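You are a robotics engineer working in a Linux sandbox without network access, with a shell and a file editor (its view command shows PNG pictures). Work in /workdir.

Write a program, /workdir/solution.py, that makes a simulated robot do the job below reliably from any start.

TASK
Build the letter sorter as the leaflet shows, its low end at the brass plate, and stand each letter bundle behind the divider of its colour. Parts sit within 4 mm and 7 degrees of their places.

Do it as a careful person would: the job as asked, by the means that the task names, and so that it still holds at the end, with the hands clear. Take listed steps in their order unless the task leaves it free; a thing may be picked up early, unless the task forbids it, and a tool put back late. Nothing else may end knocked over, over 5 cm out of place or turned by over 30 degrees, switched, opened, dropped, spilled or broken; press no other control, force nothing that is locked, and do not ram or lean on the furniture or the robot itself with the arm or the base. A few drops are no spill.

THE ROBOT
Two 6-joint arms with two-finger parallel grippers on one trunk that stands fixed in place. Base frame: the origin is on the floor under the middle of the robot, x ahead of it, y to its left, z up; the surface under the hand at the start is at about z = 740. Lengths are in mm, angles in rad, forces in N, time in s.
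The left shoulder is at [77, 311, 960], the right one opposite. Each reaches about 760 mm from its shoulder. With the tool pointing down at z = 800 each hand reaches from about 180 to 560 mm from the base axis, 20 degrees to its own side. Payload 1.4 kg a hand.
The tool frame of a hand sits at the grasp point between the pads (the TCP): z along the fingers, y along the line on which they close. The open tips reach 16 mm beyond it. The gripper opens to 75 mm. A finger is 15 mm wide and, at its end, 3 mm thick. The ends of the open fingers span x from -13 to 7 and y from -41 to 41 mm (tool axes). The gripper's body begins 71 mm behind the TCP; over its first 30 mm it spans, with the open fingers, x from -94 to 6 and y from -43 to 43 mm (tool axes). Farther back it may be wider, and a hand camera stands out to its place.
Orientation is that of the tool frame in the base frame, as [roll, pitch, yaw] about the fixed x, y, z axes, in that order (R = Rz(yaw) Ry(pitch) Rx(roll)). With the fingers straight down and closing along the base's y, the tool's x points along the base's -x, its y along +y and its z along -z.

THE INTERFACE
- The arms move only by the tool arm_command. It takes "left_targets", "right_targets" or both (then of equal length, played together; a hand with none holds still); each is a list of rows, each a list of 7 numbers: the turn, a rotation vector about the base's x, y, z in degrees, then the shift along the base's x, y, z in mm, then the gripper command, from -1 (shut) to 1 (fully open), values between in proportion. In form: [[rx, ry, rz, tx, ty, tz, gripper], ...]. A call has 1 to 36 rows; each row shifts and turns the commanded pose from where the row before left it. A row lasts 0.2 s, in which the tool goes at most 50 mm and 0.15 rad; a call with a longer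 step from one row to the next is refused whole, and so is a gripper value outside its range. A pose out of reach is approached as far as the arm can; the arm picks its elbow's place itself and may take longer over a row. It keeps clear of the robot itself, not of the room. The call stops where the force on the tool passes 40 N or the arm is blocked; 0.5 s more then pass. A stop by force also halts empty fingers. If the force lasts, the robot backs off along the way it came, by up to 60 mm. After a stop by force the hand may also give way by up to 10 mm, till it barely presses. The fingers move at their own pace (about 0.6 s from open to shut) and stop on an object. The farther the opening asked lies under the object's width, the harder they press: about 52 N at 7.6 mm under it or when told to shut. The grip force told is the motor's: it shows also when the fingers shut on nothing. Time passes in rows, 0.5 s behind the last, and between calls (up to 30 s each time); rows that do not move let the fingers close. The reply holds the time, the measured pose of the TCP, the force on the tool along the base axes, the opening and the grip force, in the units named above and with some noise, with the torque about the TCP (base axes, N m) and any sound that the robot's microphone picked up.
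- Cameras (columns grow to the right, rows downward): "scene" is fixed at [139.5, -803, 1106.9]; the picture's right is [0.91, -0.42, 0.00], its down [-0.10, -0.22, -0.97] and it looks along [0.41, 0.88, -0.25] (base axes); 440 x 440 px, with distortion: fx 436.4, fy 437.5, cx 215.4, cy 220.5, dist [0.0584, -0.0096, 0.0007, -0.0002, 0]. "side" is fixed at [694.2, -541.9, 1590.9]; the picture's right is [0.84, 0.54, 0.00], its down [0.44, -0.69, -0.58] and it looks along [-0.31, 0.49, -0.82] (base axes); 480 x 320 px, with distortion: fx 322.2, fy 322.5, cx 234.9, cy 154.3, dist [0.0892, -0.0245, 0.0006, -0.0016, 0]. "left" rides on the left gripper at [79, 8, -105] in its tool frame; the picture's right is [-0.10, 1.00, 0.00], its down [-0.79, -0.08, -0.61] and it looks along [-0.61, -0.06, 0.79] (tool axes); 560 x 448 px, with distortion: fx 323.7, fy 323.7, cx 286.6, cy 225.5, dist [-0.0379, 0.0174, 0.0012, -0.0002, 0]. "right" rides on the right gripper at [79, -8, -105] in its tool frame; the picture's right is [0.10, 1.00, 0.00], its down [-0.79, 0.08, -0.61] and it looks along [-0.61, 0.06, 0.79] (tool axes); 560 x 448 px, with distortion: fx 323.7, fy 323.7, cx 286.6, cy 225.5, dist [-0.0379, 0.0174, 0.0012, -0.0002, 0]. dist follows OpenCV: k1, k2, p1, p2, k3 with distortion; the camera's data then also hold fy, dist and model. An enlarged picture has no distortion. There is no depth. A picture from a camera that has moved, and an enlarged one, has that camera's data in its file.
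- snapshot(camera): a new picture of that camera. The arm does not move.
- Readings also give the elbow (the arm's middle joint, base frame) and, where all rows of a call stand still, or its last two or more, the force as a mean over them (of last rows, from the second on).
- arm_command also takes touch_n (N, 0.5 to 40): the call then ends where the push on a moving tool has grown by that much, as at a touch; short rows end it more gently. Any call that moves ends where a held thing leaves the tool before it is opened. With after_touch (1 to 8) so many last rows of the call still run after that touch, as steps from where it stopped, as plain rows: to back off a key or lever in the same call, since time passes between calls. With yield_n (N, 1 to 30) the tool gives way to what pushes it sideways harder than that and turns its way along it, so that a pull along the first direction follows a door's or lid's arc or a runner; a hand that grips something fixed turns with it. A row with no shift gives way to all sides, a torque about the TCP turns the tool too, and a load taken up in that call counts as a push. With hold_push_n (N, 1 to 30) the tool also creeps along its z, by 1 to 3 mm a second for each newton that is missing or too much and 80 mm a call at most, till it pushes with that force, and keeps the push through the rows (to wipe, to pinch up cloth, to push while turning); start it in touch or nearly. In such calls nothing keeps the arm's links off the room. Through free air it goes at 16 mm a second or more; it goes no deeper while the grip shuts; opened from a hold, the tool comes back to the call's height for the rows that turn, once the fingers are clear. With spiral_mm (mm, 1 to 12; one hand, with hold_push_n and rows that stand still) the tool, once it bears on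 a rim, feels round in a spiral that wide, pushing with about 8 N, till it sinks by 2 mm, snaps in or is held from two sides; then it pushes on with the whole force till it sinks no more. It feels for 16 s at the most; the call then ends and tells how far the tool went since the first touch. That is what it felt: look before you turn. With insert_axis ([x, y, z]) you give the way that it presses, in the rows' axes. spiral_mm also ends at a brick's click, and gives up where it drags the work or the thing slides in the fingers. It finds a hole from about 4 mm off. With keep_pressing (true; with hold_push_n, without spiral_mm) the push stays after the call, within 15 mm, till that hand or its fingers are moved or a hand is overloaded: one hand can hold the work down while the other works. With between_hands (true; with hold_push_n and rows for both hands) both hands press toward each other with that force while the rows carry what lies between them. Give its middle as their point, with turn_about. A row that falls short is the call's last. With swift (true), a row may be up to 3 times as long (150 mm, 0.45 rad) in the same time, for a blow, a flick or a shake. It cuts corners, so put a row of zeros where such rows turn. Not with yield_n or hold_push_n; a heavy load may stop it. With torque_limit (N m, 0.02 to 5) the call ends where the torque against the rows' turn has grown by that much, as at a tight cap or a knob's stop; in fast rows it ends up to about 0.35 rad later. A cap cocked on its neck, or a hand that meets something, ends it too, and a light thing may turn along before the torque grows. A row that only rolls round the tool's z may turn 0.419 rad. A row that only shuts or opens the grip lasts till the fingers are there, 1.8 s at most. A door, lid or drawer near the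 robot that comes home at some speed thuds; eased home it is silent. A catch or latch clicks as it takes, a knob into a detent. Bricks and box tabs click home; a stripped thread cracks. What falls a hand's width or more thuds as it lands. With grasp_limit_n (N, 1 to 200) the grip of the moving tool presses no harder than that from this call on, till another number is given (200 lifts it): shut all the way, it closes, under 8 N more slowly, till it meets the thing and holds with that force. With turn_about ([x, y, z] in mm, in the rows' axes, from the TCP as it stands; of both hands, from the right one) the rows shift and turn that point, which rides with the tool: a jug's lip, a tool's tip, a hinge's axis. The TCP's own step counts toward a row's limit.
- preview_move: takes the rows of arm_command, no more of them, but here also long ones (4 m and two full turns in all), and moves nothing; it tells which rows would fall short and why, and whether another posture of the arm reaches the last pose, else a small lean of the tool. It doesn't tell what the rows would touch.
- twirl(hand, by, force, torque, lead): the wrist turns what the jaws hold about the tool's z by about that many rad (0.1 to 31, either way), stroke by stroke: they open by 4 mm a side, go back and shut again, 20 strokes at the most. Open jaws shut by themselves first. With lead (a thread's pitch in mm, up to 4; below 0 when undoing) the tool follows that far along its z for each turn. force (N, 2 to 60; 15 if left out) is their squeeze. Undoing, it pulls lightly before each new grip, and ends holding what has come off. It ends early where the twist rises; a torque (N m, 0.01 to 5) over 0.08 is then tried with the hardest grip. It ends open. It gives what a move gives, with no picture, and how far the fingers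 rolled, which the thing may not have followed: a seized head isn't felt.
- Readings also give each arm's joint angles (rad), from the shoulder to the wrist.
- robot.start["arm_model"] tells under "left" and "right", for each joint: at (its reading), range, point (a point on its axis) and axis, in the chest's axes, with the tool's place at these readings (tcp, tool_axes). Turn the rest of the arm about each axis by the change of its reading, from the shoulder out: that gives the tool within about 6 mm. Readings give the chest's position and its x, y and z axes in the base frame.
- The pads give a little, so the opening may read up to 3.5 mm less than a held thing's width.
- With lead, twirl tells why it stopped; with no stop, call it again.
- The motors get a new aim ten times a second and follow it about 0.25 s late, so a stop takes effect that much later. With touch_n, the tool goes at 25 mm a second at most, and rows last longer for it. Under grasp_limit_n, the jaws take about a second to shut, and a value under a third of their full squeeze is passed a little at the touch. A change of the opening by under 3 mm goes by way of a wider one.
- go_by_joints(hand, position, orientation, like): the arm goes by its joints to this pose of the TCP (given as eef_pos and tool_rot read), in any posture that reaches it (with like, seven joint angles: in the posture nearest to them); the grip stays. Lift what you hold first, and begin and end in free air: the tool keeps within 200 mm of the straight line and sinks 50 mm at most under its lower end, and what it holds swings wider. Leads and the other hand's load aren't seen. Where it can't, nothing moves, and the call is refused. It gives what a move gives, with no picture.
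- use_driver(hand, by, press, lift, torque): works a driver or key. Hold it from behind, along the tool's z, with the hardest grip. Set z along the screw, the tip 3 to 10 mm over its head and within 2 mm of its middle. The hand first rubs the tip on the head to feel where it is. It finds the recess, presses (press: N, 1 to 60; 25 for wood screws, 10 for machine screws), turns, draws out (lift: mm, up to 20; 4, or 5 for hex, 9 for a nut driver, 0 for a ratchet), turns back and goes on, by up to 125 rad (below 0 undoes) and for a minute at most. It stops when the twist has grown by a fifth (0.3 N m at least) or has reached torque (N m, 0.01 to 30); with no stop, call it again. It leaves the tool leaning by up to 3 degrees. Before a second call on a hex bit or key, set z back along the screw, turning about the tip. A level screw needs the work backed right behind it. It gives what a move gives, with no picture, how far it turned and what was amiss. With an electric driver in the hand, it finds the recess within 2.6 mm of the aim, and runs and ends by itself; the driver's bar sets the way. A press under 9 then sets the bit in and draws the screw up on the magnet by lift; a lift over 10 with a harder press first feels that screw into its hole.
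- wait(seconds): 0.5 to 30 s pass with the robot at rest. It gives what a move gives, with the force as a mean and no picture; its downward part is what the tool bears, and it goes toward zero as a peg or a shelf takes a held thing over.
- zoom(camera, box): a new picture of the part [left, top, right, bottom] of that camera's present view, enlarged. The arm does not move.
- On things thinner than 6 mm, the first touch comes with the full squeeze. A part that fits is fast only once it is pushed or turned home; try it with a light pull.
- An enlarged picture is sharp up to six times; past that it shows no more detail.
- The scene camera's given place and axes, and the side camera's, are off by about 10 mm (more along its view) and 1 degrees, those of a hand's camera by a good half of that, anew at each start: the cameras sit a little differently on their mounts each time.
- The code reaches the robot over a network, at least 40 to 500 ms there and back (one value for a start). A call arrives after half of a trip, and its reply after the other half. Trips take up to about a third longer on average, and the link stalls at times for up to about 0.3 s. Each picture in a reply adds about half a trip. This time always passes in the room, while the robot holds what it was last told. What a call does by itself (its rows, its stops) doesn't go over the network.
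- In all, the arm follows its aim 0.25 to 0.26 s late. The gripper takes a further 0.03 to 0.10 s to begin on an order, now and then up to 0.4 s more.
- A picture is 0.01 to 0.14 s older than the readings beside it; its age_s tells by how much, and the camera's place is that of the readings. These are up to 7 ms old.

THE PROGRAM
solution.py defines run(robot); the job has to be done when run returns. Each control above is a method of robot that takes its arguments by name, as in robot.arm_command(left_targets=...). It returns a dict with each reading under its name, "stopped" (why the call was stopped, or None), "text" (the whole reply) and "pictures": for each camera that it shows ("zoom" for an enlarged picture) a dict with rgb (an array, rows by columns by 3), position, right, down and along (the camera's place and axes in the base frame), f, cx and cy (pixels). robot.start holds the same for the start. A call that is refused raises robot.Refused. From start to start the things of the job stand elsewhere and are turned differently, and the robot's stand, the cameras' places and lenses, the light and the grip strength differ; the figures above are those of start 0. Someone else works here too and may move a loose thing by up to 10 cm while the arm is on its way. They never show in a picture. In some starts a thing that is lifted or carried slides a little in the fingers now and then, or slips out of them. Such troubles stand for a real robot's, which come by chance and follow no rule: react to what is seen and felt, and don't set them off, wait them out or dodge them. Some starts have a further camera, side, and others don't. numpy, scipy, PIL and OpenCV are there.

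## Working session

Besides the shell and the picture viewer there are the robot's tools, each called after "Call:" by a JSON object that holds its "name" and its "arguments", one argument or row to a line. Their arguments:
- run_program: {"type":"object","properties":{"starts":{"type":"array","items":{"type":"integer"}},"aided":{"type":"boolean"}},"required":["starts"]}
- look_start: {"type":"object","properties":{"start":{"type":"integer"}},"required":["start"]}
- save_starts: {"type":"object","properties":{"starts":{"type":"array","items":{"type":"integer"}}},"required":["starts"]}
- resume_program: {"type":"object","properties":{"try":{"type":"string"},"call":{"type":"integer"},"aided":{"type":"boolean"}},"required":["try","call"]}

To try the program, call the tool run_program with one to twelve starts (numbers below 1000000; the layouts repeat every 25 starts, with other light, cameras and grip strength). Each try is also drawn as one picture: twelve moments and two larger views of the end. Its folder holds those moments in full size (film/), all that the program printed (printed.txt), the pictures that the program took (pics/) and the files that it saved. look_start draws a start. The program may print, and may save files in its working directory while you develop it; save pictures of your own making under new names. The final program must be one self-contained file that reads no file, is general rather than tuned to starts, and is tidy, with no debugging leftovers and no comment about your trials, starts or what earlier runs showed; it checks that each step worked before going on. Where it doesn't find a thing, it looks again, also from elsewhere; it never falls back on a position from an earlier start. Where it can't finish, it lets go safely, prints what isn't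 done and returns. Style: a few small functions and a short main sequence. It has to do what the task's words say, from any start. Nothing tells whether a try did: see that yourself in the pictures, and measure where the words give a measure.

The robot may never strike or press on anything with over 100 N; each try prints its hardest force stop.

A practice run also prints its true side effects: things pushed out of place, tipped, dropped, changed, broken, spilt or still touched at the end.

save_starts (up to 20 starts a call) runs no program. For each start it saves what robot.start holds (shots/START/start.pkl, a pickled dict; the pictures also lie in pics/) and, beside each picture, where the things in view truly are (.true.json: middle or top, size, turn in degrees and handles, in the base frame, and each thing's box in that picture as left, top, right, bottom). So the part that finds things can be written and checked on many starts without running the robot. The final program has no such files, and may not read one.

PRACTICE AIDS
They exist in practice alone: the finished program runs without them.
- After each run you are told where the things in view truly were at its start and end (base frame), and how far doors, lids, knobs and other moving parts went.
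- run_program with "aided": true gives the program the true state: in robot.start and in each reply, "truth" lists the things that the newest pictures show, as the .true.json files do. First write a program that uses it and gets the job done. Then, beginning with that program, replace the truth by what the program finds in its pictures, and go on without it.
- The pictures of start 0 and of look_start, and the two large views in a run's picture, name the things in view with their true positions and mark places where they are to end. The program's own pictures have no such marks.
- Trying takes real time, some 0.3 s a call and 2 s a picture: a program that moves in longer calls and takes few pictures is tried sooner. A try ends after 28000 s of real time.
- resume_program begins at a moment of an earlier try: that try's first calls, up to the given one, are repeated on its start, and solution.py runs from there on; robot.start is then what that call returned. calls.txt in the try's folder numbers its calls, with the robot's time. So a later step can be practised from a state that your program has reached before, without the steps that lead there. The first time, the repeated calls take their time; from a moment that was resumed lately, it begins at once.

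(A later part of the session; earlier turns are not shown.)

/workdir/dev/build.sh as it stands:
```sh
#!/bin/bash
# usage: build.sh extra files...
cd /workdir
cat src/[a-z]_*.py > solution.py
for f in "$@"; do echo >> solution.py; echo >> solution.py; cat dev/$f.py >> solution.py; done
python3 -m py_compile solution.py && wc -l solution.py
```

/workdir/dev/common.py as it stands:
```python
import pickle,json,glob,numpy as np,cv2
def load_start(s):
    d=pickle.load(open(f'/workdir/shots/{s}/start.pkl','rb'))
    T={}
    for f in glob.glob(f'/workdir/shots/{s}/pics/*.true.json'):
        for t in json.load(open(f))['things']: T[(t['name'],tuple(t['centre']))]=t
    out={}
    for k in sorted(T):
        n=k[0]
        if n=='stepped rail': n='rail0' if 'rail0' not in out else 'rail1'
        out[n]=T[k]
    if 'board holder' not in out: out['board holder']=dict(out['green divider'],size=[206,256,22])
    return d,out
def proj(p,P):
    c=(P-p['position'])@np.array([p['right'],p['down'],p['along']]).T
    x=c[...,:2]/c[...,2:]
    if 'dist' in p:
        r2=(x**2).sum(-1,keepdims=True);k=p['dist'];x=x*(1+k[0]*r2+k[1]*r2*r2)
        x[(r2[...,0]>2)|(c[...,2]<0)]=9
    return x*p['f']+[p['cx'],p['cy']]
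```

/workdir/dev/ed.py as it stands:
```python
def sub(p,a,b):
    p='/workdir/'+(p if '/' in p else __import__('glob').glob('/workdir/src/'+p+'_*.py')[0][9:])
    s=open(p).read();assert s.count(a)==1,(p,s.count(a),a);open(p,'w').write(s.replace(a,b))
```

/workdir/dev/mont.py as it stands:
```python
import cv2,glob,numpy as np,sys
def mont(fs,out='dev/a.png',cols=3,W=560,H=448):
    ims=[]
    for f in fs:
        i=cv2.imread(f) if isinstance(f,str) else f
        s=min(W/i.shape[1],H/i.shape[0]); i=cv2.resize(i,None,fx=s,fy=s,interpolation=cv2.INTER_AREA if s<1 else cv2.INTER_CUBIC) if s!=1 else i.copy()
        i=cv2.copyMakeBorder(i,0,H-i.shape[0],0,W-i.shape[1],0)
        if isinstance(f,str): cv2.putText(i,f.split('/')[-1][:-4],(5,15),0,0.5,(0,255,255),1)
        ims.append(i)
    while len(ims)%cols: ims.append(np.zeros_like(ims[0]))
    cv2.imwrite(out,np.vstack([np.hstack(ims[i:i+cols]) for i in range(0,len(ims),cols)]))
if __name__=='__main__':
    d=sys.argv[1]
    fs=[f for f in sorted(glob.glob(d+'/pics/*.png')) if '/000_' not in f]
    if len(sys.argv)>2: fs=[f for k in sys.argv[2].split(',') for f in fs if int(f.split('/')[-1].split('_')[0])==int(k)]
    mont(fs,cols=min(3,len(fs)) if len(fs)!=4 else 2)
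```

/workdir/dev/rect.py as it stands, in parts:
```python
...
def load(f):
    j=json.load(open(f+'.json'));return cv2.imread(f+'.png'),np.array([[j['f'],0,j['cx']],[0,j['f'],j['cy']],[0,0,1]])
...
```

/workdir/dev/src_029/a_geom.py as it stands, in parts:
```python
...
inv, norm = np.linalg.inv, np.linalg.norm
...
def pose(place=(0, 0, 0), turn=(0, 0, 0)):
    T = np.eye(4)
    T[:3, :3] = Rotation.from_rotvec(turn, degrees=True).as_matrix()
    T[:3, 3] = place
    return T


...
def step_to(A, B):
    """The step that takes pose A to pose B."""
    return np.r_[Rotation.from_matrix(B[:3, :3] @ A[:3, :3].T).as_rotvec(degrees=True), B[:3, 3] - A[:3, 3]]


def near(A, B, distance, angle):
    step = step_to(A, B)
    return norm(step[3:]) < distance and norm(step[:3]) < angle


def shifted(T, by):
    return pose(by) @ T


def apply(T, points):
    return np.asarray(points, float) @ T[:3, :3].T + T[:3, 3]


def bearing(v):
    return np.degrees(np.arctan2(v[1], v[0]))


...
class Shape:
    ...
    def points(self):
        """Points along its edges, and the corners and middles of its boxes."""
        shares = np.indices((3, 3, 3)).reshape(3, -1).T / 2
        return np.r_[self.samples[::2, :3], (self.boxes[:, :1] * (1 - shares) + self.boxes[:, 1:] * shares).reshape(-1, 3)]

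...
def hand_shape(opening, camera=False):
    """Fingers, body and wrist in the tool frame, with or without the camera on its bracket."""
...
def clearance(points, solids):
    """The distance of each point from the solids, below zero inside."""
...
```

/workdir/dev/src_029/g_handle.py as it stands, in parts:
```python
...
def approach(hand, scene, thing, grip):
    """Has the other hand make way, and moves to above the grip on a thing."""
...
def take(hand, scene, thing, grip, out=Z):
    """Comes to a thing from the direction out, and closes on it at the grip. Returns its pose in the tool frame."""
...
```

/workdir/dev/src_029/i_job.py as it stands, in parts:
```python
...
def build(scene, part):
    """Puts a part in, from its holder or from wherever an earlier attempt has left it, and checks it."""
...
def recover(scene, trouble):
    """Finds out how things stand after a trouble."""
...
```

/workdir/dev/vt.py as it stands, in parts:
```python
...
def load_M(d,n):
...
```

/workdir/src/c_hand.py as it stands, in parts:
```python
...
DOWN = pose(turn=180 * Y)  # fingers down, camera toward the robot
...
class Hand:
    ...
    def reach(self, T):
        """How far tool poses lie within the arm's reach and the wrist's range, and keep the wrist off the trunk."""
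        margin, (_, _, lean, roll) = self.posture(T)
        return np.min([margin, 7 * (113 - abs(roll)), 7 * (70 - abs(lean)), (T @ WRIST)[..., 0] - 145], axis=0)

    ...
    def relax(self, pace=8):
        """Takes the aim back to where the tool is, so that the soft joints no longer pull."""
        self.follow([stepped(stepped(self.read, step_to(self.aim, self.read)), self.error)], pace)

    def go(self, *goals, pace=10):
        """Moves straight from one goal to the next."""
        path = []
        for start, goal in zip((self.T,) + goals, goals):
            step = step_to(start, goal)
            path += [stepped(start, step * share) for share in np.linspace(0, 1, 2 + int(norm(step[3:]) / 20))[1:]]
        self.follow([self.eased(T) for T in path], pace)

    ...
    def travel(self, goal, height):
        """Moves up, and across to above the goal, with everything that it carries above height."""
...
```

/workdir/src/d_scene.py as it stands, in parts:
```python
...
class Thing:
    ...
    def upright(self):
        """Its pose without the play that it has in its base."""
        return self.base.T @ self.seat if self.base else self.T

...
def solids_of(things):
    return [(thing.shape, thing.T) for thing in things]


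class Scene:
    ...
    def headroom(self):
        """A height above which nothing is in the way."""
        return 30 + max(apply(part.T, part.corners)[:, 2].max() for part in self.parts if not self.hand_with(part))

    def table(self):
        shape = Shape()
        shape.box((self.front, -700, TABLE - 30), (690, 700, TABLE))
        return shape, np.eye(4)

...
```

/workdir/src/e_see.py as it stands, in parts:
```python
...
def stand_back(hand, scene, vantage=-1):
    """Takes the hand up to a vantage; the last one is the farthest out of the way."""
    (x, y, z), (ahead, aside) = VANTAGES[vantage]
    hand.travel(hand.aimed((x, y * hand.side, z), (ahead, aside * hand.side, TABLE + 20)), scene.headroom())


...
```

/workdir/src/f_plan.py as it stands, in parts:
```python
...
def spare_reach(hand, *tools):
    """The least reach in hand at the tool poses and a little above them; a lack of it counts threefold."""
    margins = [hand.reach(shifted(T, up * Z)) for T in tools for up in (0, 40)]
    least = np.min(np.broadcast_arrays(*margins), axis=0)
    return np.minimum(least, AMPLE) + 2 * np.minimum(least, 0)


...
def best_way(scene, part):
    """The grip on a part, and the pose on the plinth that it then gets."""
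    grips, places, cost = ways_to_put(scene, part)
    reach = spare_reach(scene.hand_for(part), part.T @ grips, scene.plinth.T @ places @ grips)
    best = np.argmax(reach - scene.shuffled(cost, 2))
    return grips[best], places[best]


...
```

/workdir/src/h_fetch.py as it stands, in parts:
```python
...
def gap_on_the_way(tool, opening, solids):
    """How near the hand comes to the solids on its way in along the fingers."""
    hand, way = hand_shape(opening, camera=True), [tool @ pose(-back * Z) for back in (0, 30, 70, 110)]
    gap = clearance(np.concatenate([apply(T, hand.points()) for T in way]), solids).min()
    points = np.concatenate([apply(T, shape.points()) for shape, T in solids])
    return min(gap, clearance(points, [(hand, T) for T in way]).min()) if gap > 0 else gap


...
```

```bash
cd /workdir/dev; cat > t35.py <<'E'
from vt import *
d='/workdir/runs/035_start135'
sc,views,S,part=load_M(d,341)
part.T=pickle.load(open(d+'/st_341_m.pkl','rb'))['T'][part.name];scene=sc
middle = apply(part.T, part.middle)
hand, base = scene.hands[int(middle[1] < 0)], min(scene.bases, key=lambda base: clearance(middle, solids_of([base])))
way = max((X, -X, Y, -Y), key=lambda way: base.T[0, :3] @ way)
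out, length = base.T[:3, :3] @ way, abs(base.size @ way) / 2 + 4 - apply(inv(base.T), middle) @ way
print(base.name,out,length,apply(inv(base.T),middle))
path = apply(part.T, part.shape.points()) + 6 * Z + np.linspace(0, length, 8)[:, None, None] * out
around, fingers = solids_of(thing for thing in scene.things if thing is not part), hand_shape(0).points()
print('path',clearance(path, around).min(), part.T[2,1])
for lean in (0,6,-6,12,-12):
  for turn in (90,-90):
    o=[]
    for back in range(60,50,-2):
        T=pose(middle - back * out - 4 * Z, (bearing(out) + turn) * Z) @ DOWN @ pose(turn=lean * X) @ pose(-16 * Z)
        o.append('%.1f/%.1f'%(clearance(apply(T, fingers), solids_of([part])).min(),gap_on_the_way(T,0,around)))
    print(lean,turn,o,hand.reach(T).round(),hand.reach(shifted(T,length*out)).round())
E
python3 t35.py
```

```text
letter holder [ 0.92 -0.39  0.  ] 119.75387456400415 [ 1.03 -3.75 37.16]
path 7.413244408848641 0.9999574709040033
0 90 ['7.0/-9.4', '5.1/-10.8', '3.1/-8.8', '1.5/-6.8', '1.1/-4.8'] 145.0 54.0
0 -90 ['7.0/-9.4', '5.1/-10.7', '3.2/-8.7', '1.6/-6.7', '1.2/-4.7'] 40.0 79.0
6 90 ['8.8/-9.2', '6.9/-7.2', '5.0/-8.0', '3.2/-10.0', '2.0/-10.1'] 132.0 78.0
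6 -90 ['5.3/-7.1', '3.3/-5.1', '1.3/-3.1', '0.3/-1.1', '0.3/0.9'] 48.0 54.0
-6 90 ['5.3/-7.2', '3.3/-5.2', '1.3/-3.2', '0.2/-1.2', '0.2/0.7'] 118.0 30.0
-6 -90 ['8.9/-9.1', '6.9/-7.1', '5.1/-8.1', '3.3/-10.1', '2.1/-10.0'] 32.0 75.0
12 90 ['10.7/-10.6', '8.8/-11.0', '6.9/-10.3', '5.1/-8.3', '3.4/-7.1'] 110.0 102.0
12 -90 ['3.8/-1.3', '1.8/0.7', '-0.2/2.7', '-0.8/4.7', '-0.8/6.7'] 57.0 23.0
-12 90 ['3.8/-1.4', '1.8/0.5', '-0.2/2.5', '-0.9/4.5', '-0.9/6.5'] 90.0 -6.0
-12 -90 ['10.7/-10.5', '8.8/-11.0', '6.9/-10.2', '5.1/-8.2', '3.5/-7.1'] 24.0 71.0
```

```bash
cd /workdir/dev; cat > e34.py <<'E'
from ed import sub
sub('h','for lean in (0, 6, -6, 12, -12) for back','for lean in sorted(range(-24, 25, 6), key=abs) for back')
sub('h','''    best = max(usable, key=lambda i: spare_reach(hand, starts[i]))
    length = np.clip(length if length < 50 else length - 30, 3, 70)  # the last push is a short one
''','''    length = np.clip(length if length < 50 else length - 30, 3, 70)  # the last push is a short one
    best = max(usable, key=lambda i: spare_reach(hand, starts[i], shifted(starts[i], length * out)))
''')
E
python3 e34.py; cat > s_x.py <<'E'
def topple(scene, part, aside=0, tilt=35):
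    hand, holder = scene.hands[1], scene.holders[1]
    part.base, part.seat, part.fallen = holder, part.slot, False
    part.T = part.upright()
    grip, _ = best_way(scene, part)
    approach(hand, scene, part, grip)
    hand.hold = take(hand, scene, part, grip); hand.part, part.base = part, None
    hand.go(shifted(hand.T, 35 * Z), pace=6)
    hand.go(holder.T @ part.slot @ pose((0, aside, 28), tilt * X) @ inv(hand.hold), pace=6)
    hand.part = None; hand.grip(75); hand.go(hand.T @ pose(-70 * Z)); part.fallen = True
def tries(scene, part, n=3):
    last = None
    for scene.troubles in range(n):
        try:
            if last: recover(scene, last)
            return build(scene, part)
        except Trouble as t: print(t); last = t
def resumed(robot, scene):
    part = scene.parts[9]
    topple(scene, part, 25, 35); tries(scene, part); stand_back(scene.hands[1], scene)
E
cd ..; python3 dev/mkres.py runs/030_start135 321 dev/s_x.py
```

```text
1872 solution.py
runs/030_start135/st_321_m.pkl
```

Call:
{"name": "resume_program", "arguments": {
  "try": "030_start135",
  "call": 321,
  "aided": true
}}

```text
start 135: the program ran to its end; ended at 952 s after 103 calls; force stops 0; side effects: none; picture: runs/036_start135/film.png
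truly, at the start (base frame, mm): sorter plinth middle [451.0, 5.0, 752.0], turned -113.0 degrees; stepped rail middle [488.0, 264.0, 797.0], turned -106.0 degrees; stepped rail middle [524.0, 254.0, 797.0], turned -106.0 degrees; green divider middle [417.0, 285.0, 794.0], turned -106.0 degrees; yellow divider middle [311.0, 315.0, 794.0], turned -106.0 degrees; red divider middle [453.0, 275.0, 794.0], turned -106.0 degrees; blue divider middle [346.0, 305.0, 794.0], turned -106.0 degrees; black divider middle [382.0, 295.0, 794.0], turned -106.0 degrees; green letter bundle middle [467.0, -289.0, 793.0], turned -111.0 degrees; yellow letter bundle middle [359.0, -248.0, 793.0], turned -111.0 degrees; red letter bundle middle [522.0, -309.0, 793.0], turned -111.0 degrees; blue letter bundle middle [413.0, -269.0, 793.0], turned -111.0 degrees; board holder middle [417.0, 285.0, 751.0], turned -106.0 degrees; letter holder middle [440.0, -279.0, 753.0], turned -111.0 degrees
truly, at the end (base frame, mm): sorter plinth middle [365.0, -13.0, 752.0], turned -105.0 degrees; stepped rail middle [352.0, -62.0, 799.0], turned -15.0 degrees; stepped rail middle [378.0, 35.0, 799.0], turned -15.0 degrees; green divider middle [288.0, 7.0, 812.0], turned -105.0 degrees; yellow divider middle [326.0, -3.0, 826.0], turned -105.0 degrees; red divider middle [365.0, -14.0, 840.0], turned -105.0 degrees; blue divider middle [403.0, -23.0, 854.0], turned -105.0 degrees; black divider middle [442.0, -33.0, 868.0], turned -105.0 degrees; green letter bundle middle [543.0, -322.0, 777.0], turned -111.0 degrees; yellow letter bundle middle [359.0, -248.0, 793.0], turned -111.0 degrees; red letter bundle middle [382.0, -19.0, 879.0], turned -105.0 degrees; blue letter bundle middle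 [424.0, -30.0, 893.0], turned -106.0 degrees; board holder middle [417.0, 285.0, 751.0], turned -106.0 degrees; letter holder middle [440.0, -279.0, 753.0], turned -111.0 degrees
the green bundle is not where it should be
the green bundle is not where it should be
the green bundle is not where it should be
calls 424 t 951.6 cpu 144
```

```bash
cd /workdir/dev; grep -v -e ' grip ' ../runs/036_start135/log.txt | cut -c1-190 | sed -n '/make_out None/,$p' | head -95
```

```text
341  670     make_out None mid [445.2 -280.1 777.2] y [-0.1 0 10] z [-9.2 3.9 -0.1] true [436.0, -278.0, 777.0] tilt 90
341  670    best_fetch -inf right at [-52 0 14] z [-3 0 9] y [0 10 0] slant 0.0 open 40 world at [493.8 -244.1 777.8] z [-7 7 -0] y [0 0 10] [-1 95 37 93]
341  670    push_to_rim
342  701     follow l 3 -> [346.1 329.3 1059] lag [0 0 0.1 0 0 0.7] F [0 0 0]
343  706     follow r 18 -> [386.2 -259 988.5] lag [-0.1 0 -0.2 0 0.3 -1.6] F [2 -1 -0]
344  711     follow r 10 -> [392.1 -258.8 819.9] lag [0 0 0.4 0 0.8 -2.1] F [0 0 0]
345  711     sight r letter 0.87 (9 8) e [-3 -2.4 -3.8 3.2 -0.3 -5.8] err [1.5 -0.2] -3.0
346  713     follow r 2 -> [384.8 -256.1 815.9] lag [0.1 -0.3 -0.2 1 2.1 -0.3] F [0 -1 1]
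347  713     sight r letter 0.85 (8 8) e [-3.1 -2.2 -3.8 3 -0.4 -5.5] err [0.9 0.8] -3.0
348  714     follow r 2 -> [385.5 -253.2 817.5] lag [0.3 0.2 -0.2 1.1 1.5 0.1] F [0 0 -0]
349  714     sight r letter 0.75 (7 7) e [-3.4 -2.3 -3.8 3.2 -0.8 -6] err [1.1 0.2] -3.1
350  717     follow r 2 -> [386.2 -251.2 789.3] lag [0.3 -0.2 0.1 0.8 -1.8 -1.4] F [-1 1 0]
351  717     sight r letter 0.70 (8 6) e [-3.1 -2.5 -3.8 3.5 -0.4 -6.3] err [1.5 0.3] -2.9
352  719     follow r 2 -> [405.1 -260.9 789.9] lag [-0.4 -1.4 0 4.6 -2.8 -2.8] F [-2 1 2]
353  719     sight r letter 0.82 (8 8) e [-2.8 -2.2 -3.8 3 0.1 -5.8] err [1.5 0.1] -3.1
354  722     follow r 2 -> [424.9 -270.1 792] lag [-0.8 -1.9 -0.1 6.6 -4.2 -5.6] F [-2 0 3]
355  722     sight r letter 0.80 (6 8) e [-3.1 -2.1 -3.8 2.9 -0.3 -6.1] err [1.8 0.7] -3.4
356  725     follow r 2 -> [444.6 -280.5 792.2] lag [-1.1 -2.6 -0.2 9.3 -4.7 -8.9] F [-4 1 4]
357  725     sight r letter 0.74 (4 8) e [-2.8 -1.4 -3.8 1.6 0.3 -7] err [0.8 1.6] -3.6
358  727     follow r 1 -> [444.7 -280.7 790.7] lag [-1.9 -3.6 -0.1 15.3 -6.4 -11.7] F [-1 1 6]
359  727     sight r letter 0.74 (4 8) e [-2.7 -1.1 -3.8 1.2 0.4 -6.1] err [1.6 1.3] -3.6
360  729     follow r 1 -> [449.2 -282.3 791] lag [-2.3 -4.5 -0.1 17.5 -7.1 -14.6] F [-4 2 8]
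361  729     sight r letter 0.74 (4 8) e [-2.6 -1 -3.8 1 0.6 -6] err [1.5 1.3] -3.6
362  730     follow r 1 -> [449.3 -282.2 791] lag [-2.6 -5.6 -0.2 20.8 -7.9 -17.5] F [0 1 10]
363  730     sight r letter 0.74 (4 8) e [-2.5 -0.8 -3.8 0.7 0.7 -6] err [1.4 1.5] -3.6
364  732     follow r 1 -> [449 -282 790.6] lag [-3.1 -6.3 -0.2 24 -8.8 -20] F [-1 0 14]
365  732     sight r letter 0.74 (5 8) e [-2.7 -1.4 -3.8 1.6 0.3 -4.8] err [3.5 0.7] -3.6
366  733     follow r 1 -> [450.1 -282.2 791.3] lag [-3.5 -7.5 -0.2 28.1 -10.3 -23] F [-4 1 15]
367  737     follow r 4 -> [471.4 -290.3 822.5] lag [0.2 -0.3 0 0.2 -0.4 1.9] F [2 0 -1]
367  737    locate
368  738     follow l 3 -> [346.2 329.6 1059.5] lag [0 -0.2 0 -0.1 -0.3 0.2] F [-1 -1 -0]
369  746     follow r 31 -> [450.9 -320.9 988.8] lag [-0.1 0.1 0.1 -0.5 -0.8 -0.9] F [-2 0 -0]
370  746     sight r plinth 0.89 (9 8 7 8 6 0 0 0 0 8) e [-1.5 -2.8 -3.8 3.9 2.1 -0] err [15.2 6] -1.6
371  746     sight r letter 0.77 (7 9) e [-1.7 -2.6 -3.8 3.7 2 3.3] err [6.3 4.7] -1.5
372  753     follow r 21 -> [447.3 -209.9 985.5] lag [-0.2 -0.1 0 -1 1.2 0.8] F [1 1 -0]
374  756     follow r 13 -> [325.1 -247.4 985.7] lag [0 0 0.3 1.9 -1.8 -1.8] F [1 0 0]
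375  756     make_out 3
375  756     make_out None mid [520.3 -308 776.1] y [0 0 10] z [-9.3 3.7 -0] true [515.0, -309.0, 777.0] tilt 90
375  756    best_fetch -inf right at [-52 0 14] z [-3 0 9] y [0 10 0] slant 0.0 open 40 world at [568.5 -271.4 776.2] z [-7 7 -0] y [0 0 10] [-4 94 34 92]
375  756    push_to_rim
376  786     follow l 3 -> [346.3 329.7 1059.5] lag [0 -0.2 0 -0.2 -0.4 0.2] F [-1 0 -0]
377  791     follow r 18 -> [463.4 -284.8 988.9] lag [0.3 0 -0.2 -1.8 0.7 -1.1] F [-1 1 -0]
378  796     follow r 10 -> [463 -284.3 816.9] lag [-0.4 -0.1 0 0 0.1 1.2] F [-1 1 0]
379  796     sight r letter 0.78 (6 9) e [-2 -3.9 -3.8 5.9 1.2 4.5] err [6.7 1.3] -2.3
380  797     follow r 2 -> [463.7 -288.3 819.2] lag [-0.5 -0.1 -0.2 0.1 -0.3 0.6] F [0 0 0]
381  797     sight r letter 0.80 (7 9) e [-2.6 -4.5 -3.8 7 0.2 5.2] err [8.3 -1.1] -2.4
382  800     follow r 2 -> [462.9 -290.9 787.6] lag [-0.2 -0.3 0 2.3 -0.4 1.6] F [-2 0 -0]
383  800     sight r letter 0.73 (7 8) e [-2.9 -5.1 -3.8 8.1 -0.4 6.3] err [8.7 -0.5] -2.3
384  803     follow r 2 -> [485.2 -300.5 789.9] lag [-0.4 -0.6 0.4 4.3 -0.7 0.3] F [-2 0 1]
385  803     sight r letter 0.75 (6 9) e [-3.3 -3.4 -3.8 5 -1.1 5.5] err [5 -0.7] -2.4
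386  805     follow r 1 -> [498.7 -306.4 787.4] lag [-0.4 -0.5 0.2 3.6 -0.8 1.6] F [-3 0 1]
387  805     sight r letter 0.68 (6 7) e [-2.9 -2.2 -3.8 2.7 -0.2 3.5] err [2.5 1.2] -2.8
388  806     follow r 1 -> [500 -306.6 787.1] lag [-0.4 -0.4 0.1 1.8 -0.3 2.2] F [-2 1 0]
389  806     sight r letter 0.62 (6 6) e [-2.9 -2.1 -3.8 2.5 -0.2 3.6] err [2.3 1.5] -2.9
390  810     follow r 4 -> [496.5 -304.5 845.7] lag [-0.4 -0.2 -0.2 0.5 -0.4 3.7] F [0 0 -0]
390  810    locate
391  811     follow l 3 -> [345.6 329.4 1059.6] lag [0.1 0 -0.4 0.5 -0.1 0.1] F [1 -2 0]
392  816     follow r 19 -> [461.1 -323.4 985.4] lag [-0.2 0.2 -0.5 1 0.3 2.3] F [-3 0 -2]
393  816     sight r plinth 0.69 (8 0 4 0 0 0 0 0 0 0) e [-2.5 -2.4 -3.8 3.1 0.4 6.8] err [15.5 4.4] -1.8
394  816     sight r letter 0.80 (8 0) e [-2.2 -2.3 -3.8 2.9 0.8 1.7] err [4 0.6] -1.9
395  821     follow r 17 -> [457.3 -219 985.2] lag [0.1 0.1 0.2 -0.8 -1.7 -0.4] F [2 -1 1]
397  828     follow r 28 -> [380.9 -439.7 984] lag [0.2 -0.2 0.4 1.4 0.1 -0.3] F [1 -1 1]
398  828     make_out 3
398  828     make_out None mid [544.8 -325.3 777.2] y [0.1 0 10] z [-9.2 4 0.1] true [543.0, -322.0, 777.0] tilt 90
398  828    best_fetch -4 right at [68 0 22.5] z [-9 0 -3] y [0 10 0] slant -0.4 open 40 world at [538.5 -396.2 780.1] z [6 7 -4] y [3 3 9] [-31 -18 66 -23]
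399  851    follow l 3 -> [345.9 328.9 1059.7] lag [0.1 0.2 -0.1 0.2 0.4 -0] F [-1 0 0]
399  851    take_loose
400  856     follow r 14 -> [453.5 -486.3 1009.7] lag [0.5 0.6 0.1 -1.1 1.1 -0.5] F [-2 2 -0]
401  856     eye_on r 0.00 moved [0 0 0 0 0 -0] mid [544.8 -325.3 777.2] y [0.1 0 10] z [-9.2 4 0.1] true [543.0, -322.0, 777.0] tilt 90
401  856     !! take_loose the green bundle is not where it should be
401  856    !! retrieve the green bundle is not where it should be
401  856   !! build the green bundle is not where it should be
401  856  recover
401  856  build green bundle
401  856   retrieve
401  856    locate
402  857     follow l 3 -> [346.1 329 1059.8] lag [0.1 0.2 -0.1 0 0.3 -0.1] F [0 0 -2]
403  862     follow r 16 -> [460.5 -327 984.1] lag [-0.3 0.1 0.2 -0.2 0.3 -0.1] F [-2 0 -2]
404  862     sight r plinth 0.65 (8 0 0 0 0 0 0 0 0 0) e [-2.1 -2.5 -3.8 3.2 1 2.3] err [14 4.2] -1.7
405  862     sight r letter 0.84 (8 0) e [-2.2 -2.5 -3.8 3.3 0.8 2.1] err [5.1 1.1] -1.6
406  866     follow r 16 -> [453.5 -224.4 984.5] lag [-0.2 -0.2 0 1.9 -0.6 0.7] F [1 1 1]
408  874     follow r 29 -> [409.1 -437.8 982.7] lag [0.1 -0.2 0.1 0.7 0.9 1.1] F [1 -1 1]
409  874     make_out 3
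409  874     make_out None mid [546 -324.4 777.4] y [-0.1 -0.1 -10] z [-9.2 4 0.1] true [543.0, -322.0, 777.0] tilt 90
409  874    best_fetch -3 right at [-68 0 22.5] z [9 0 -3] y [0 -10 0] slant -0.4 open 40 world at [540.1 -395.3 780.5] z [6 7 -4] y [3 3 9] [-31 -18 66 -23]
410  899    follow l 3 -> [346.7 328.7 1060.7] lag [-0.1 -0.1 0.3 -0.6 0.6 -1] F [-1 0 -1]
410  899    take_loose
411  904     follow r 16 -> [454.8 -483.9 1013.9] lag [0.2 0.1 0.2 -0.7 -0.8 -1.6] F [-1 1 1]
412  904     eye_on r 0.00 moved [0 0 0 0 0 0] mid [546 -324.4 777.4] y [-0.1 -0.1 -10] z [-9.2 4 0.1] true [543.0, -322.0, 777.0] tilt 90
412  904     !! take_loose the green bundle is not where it should be
412  904    !! retrieve the green bundle is not where it should be
412  904   !! build the green bundle is not where it should be
412  904  recover
412  904  build green bundle
412  904   retrieve
```

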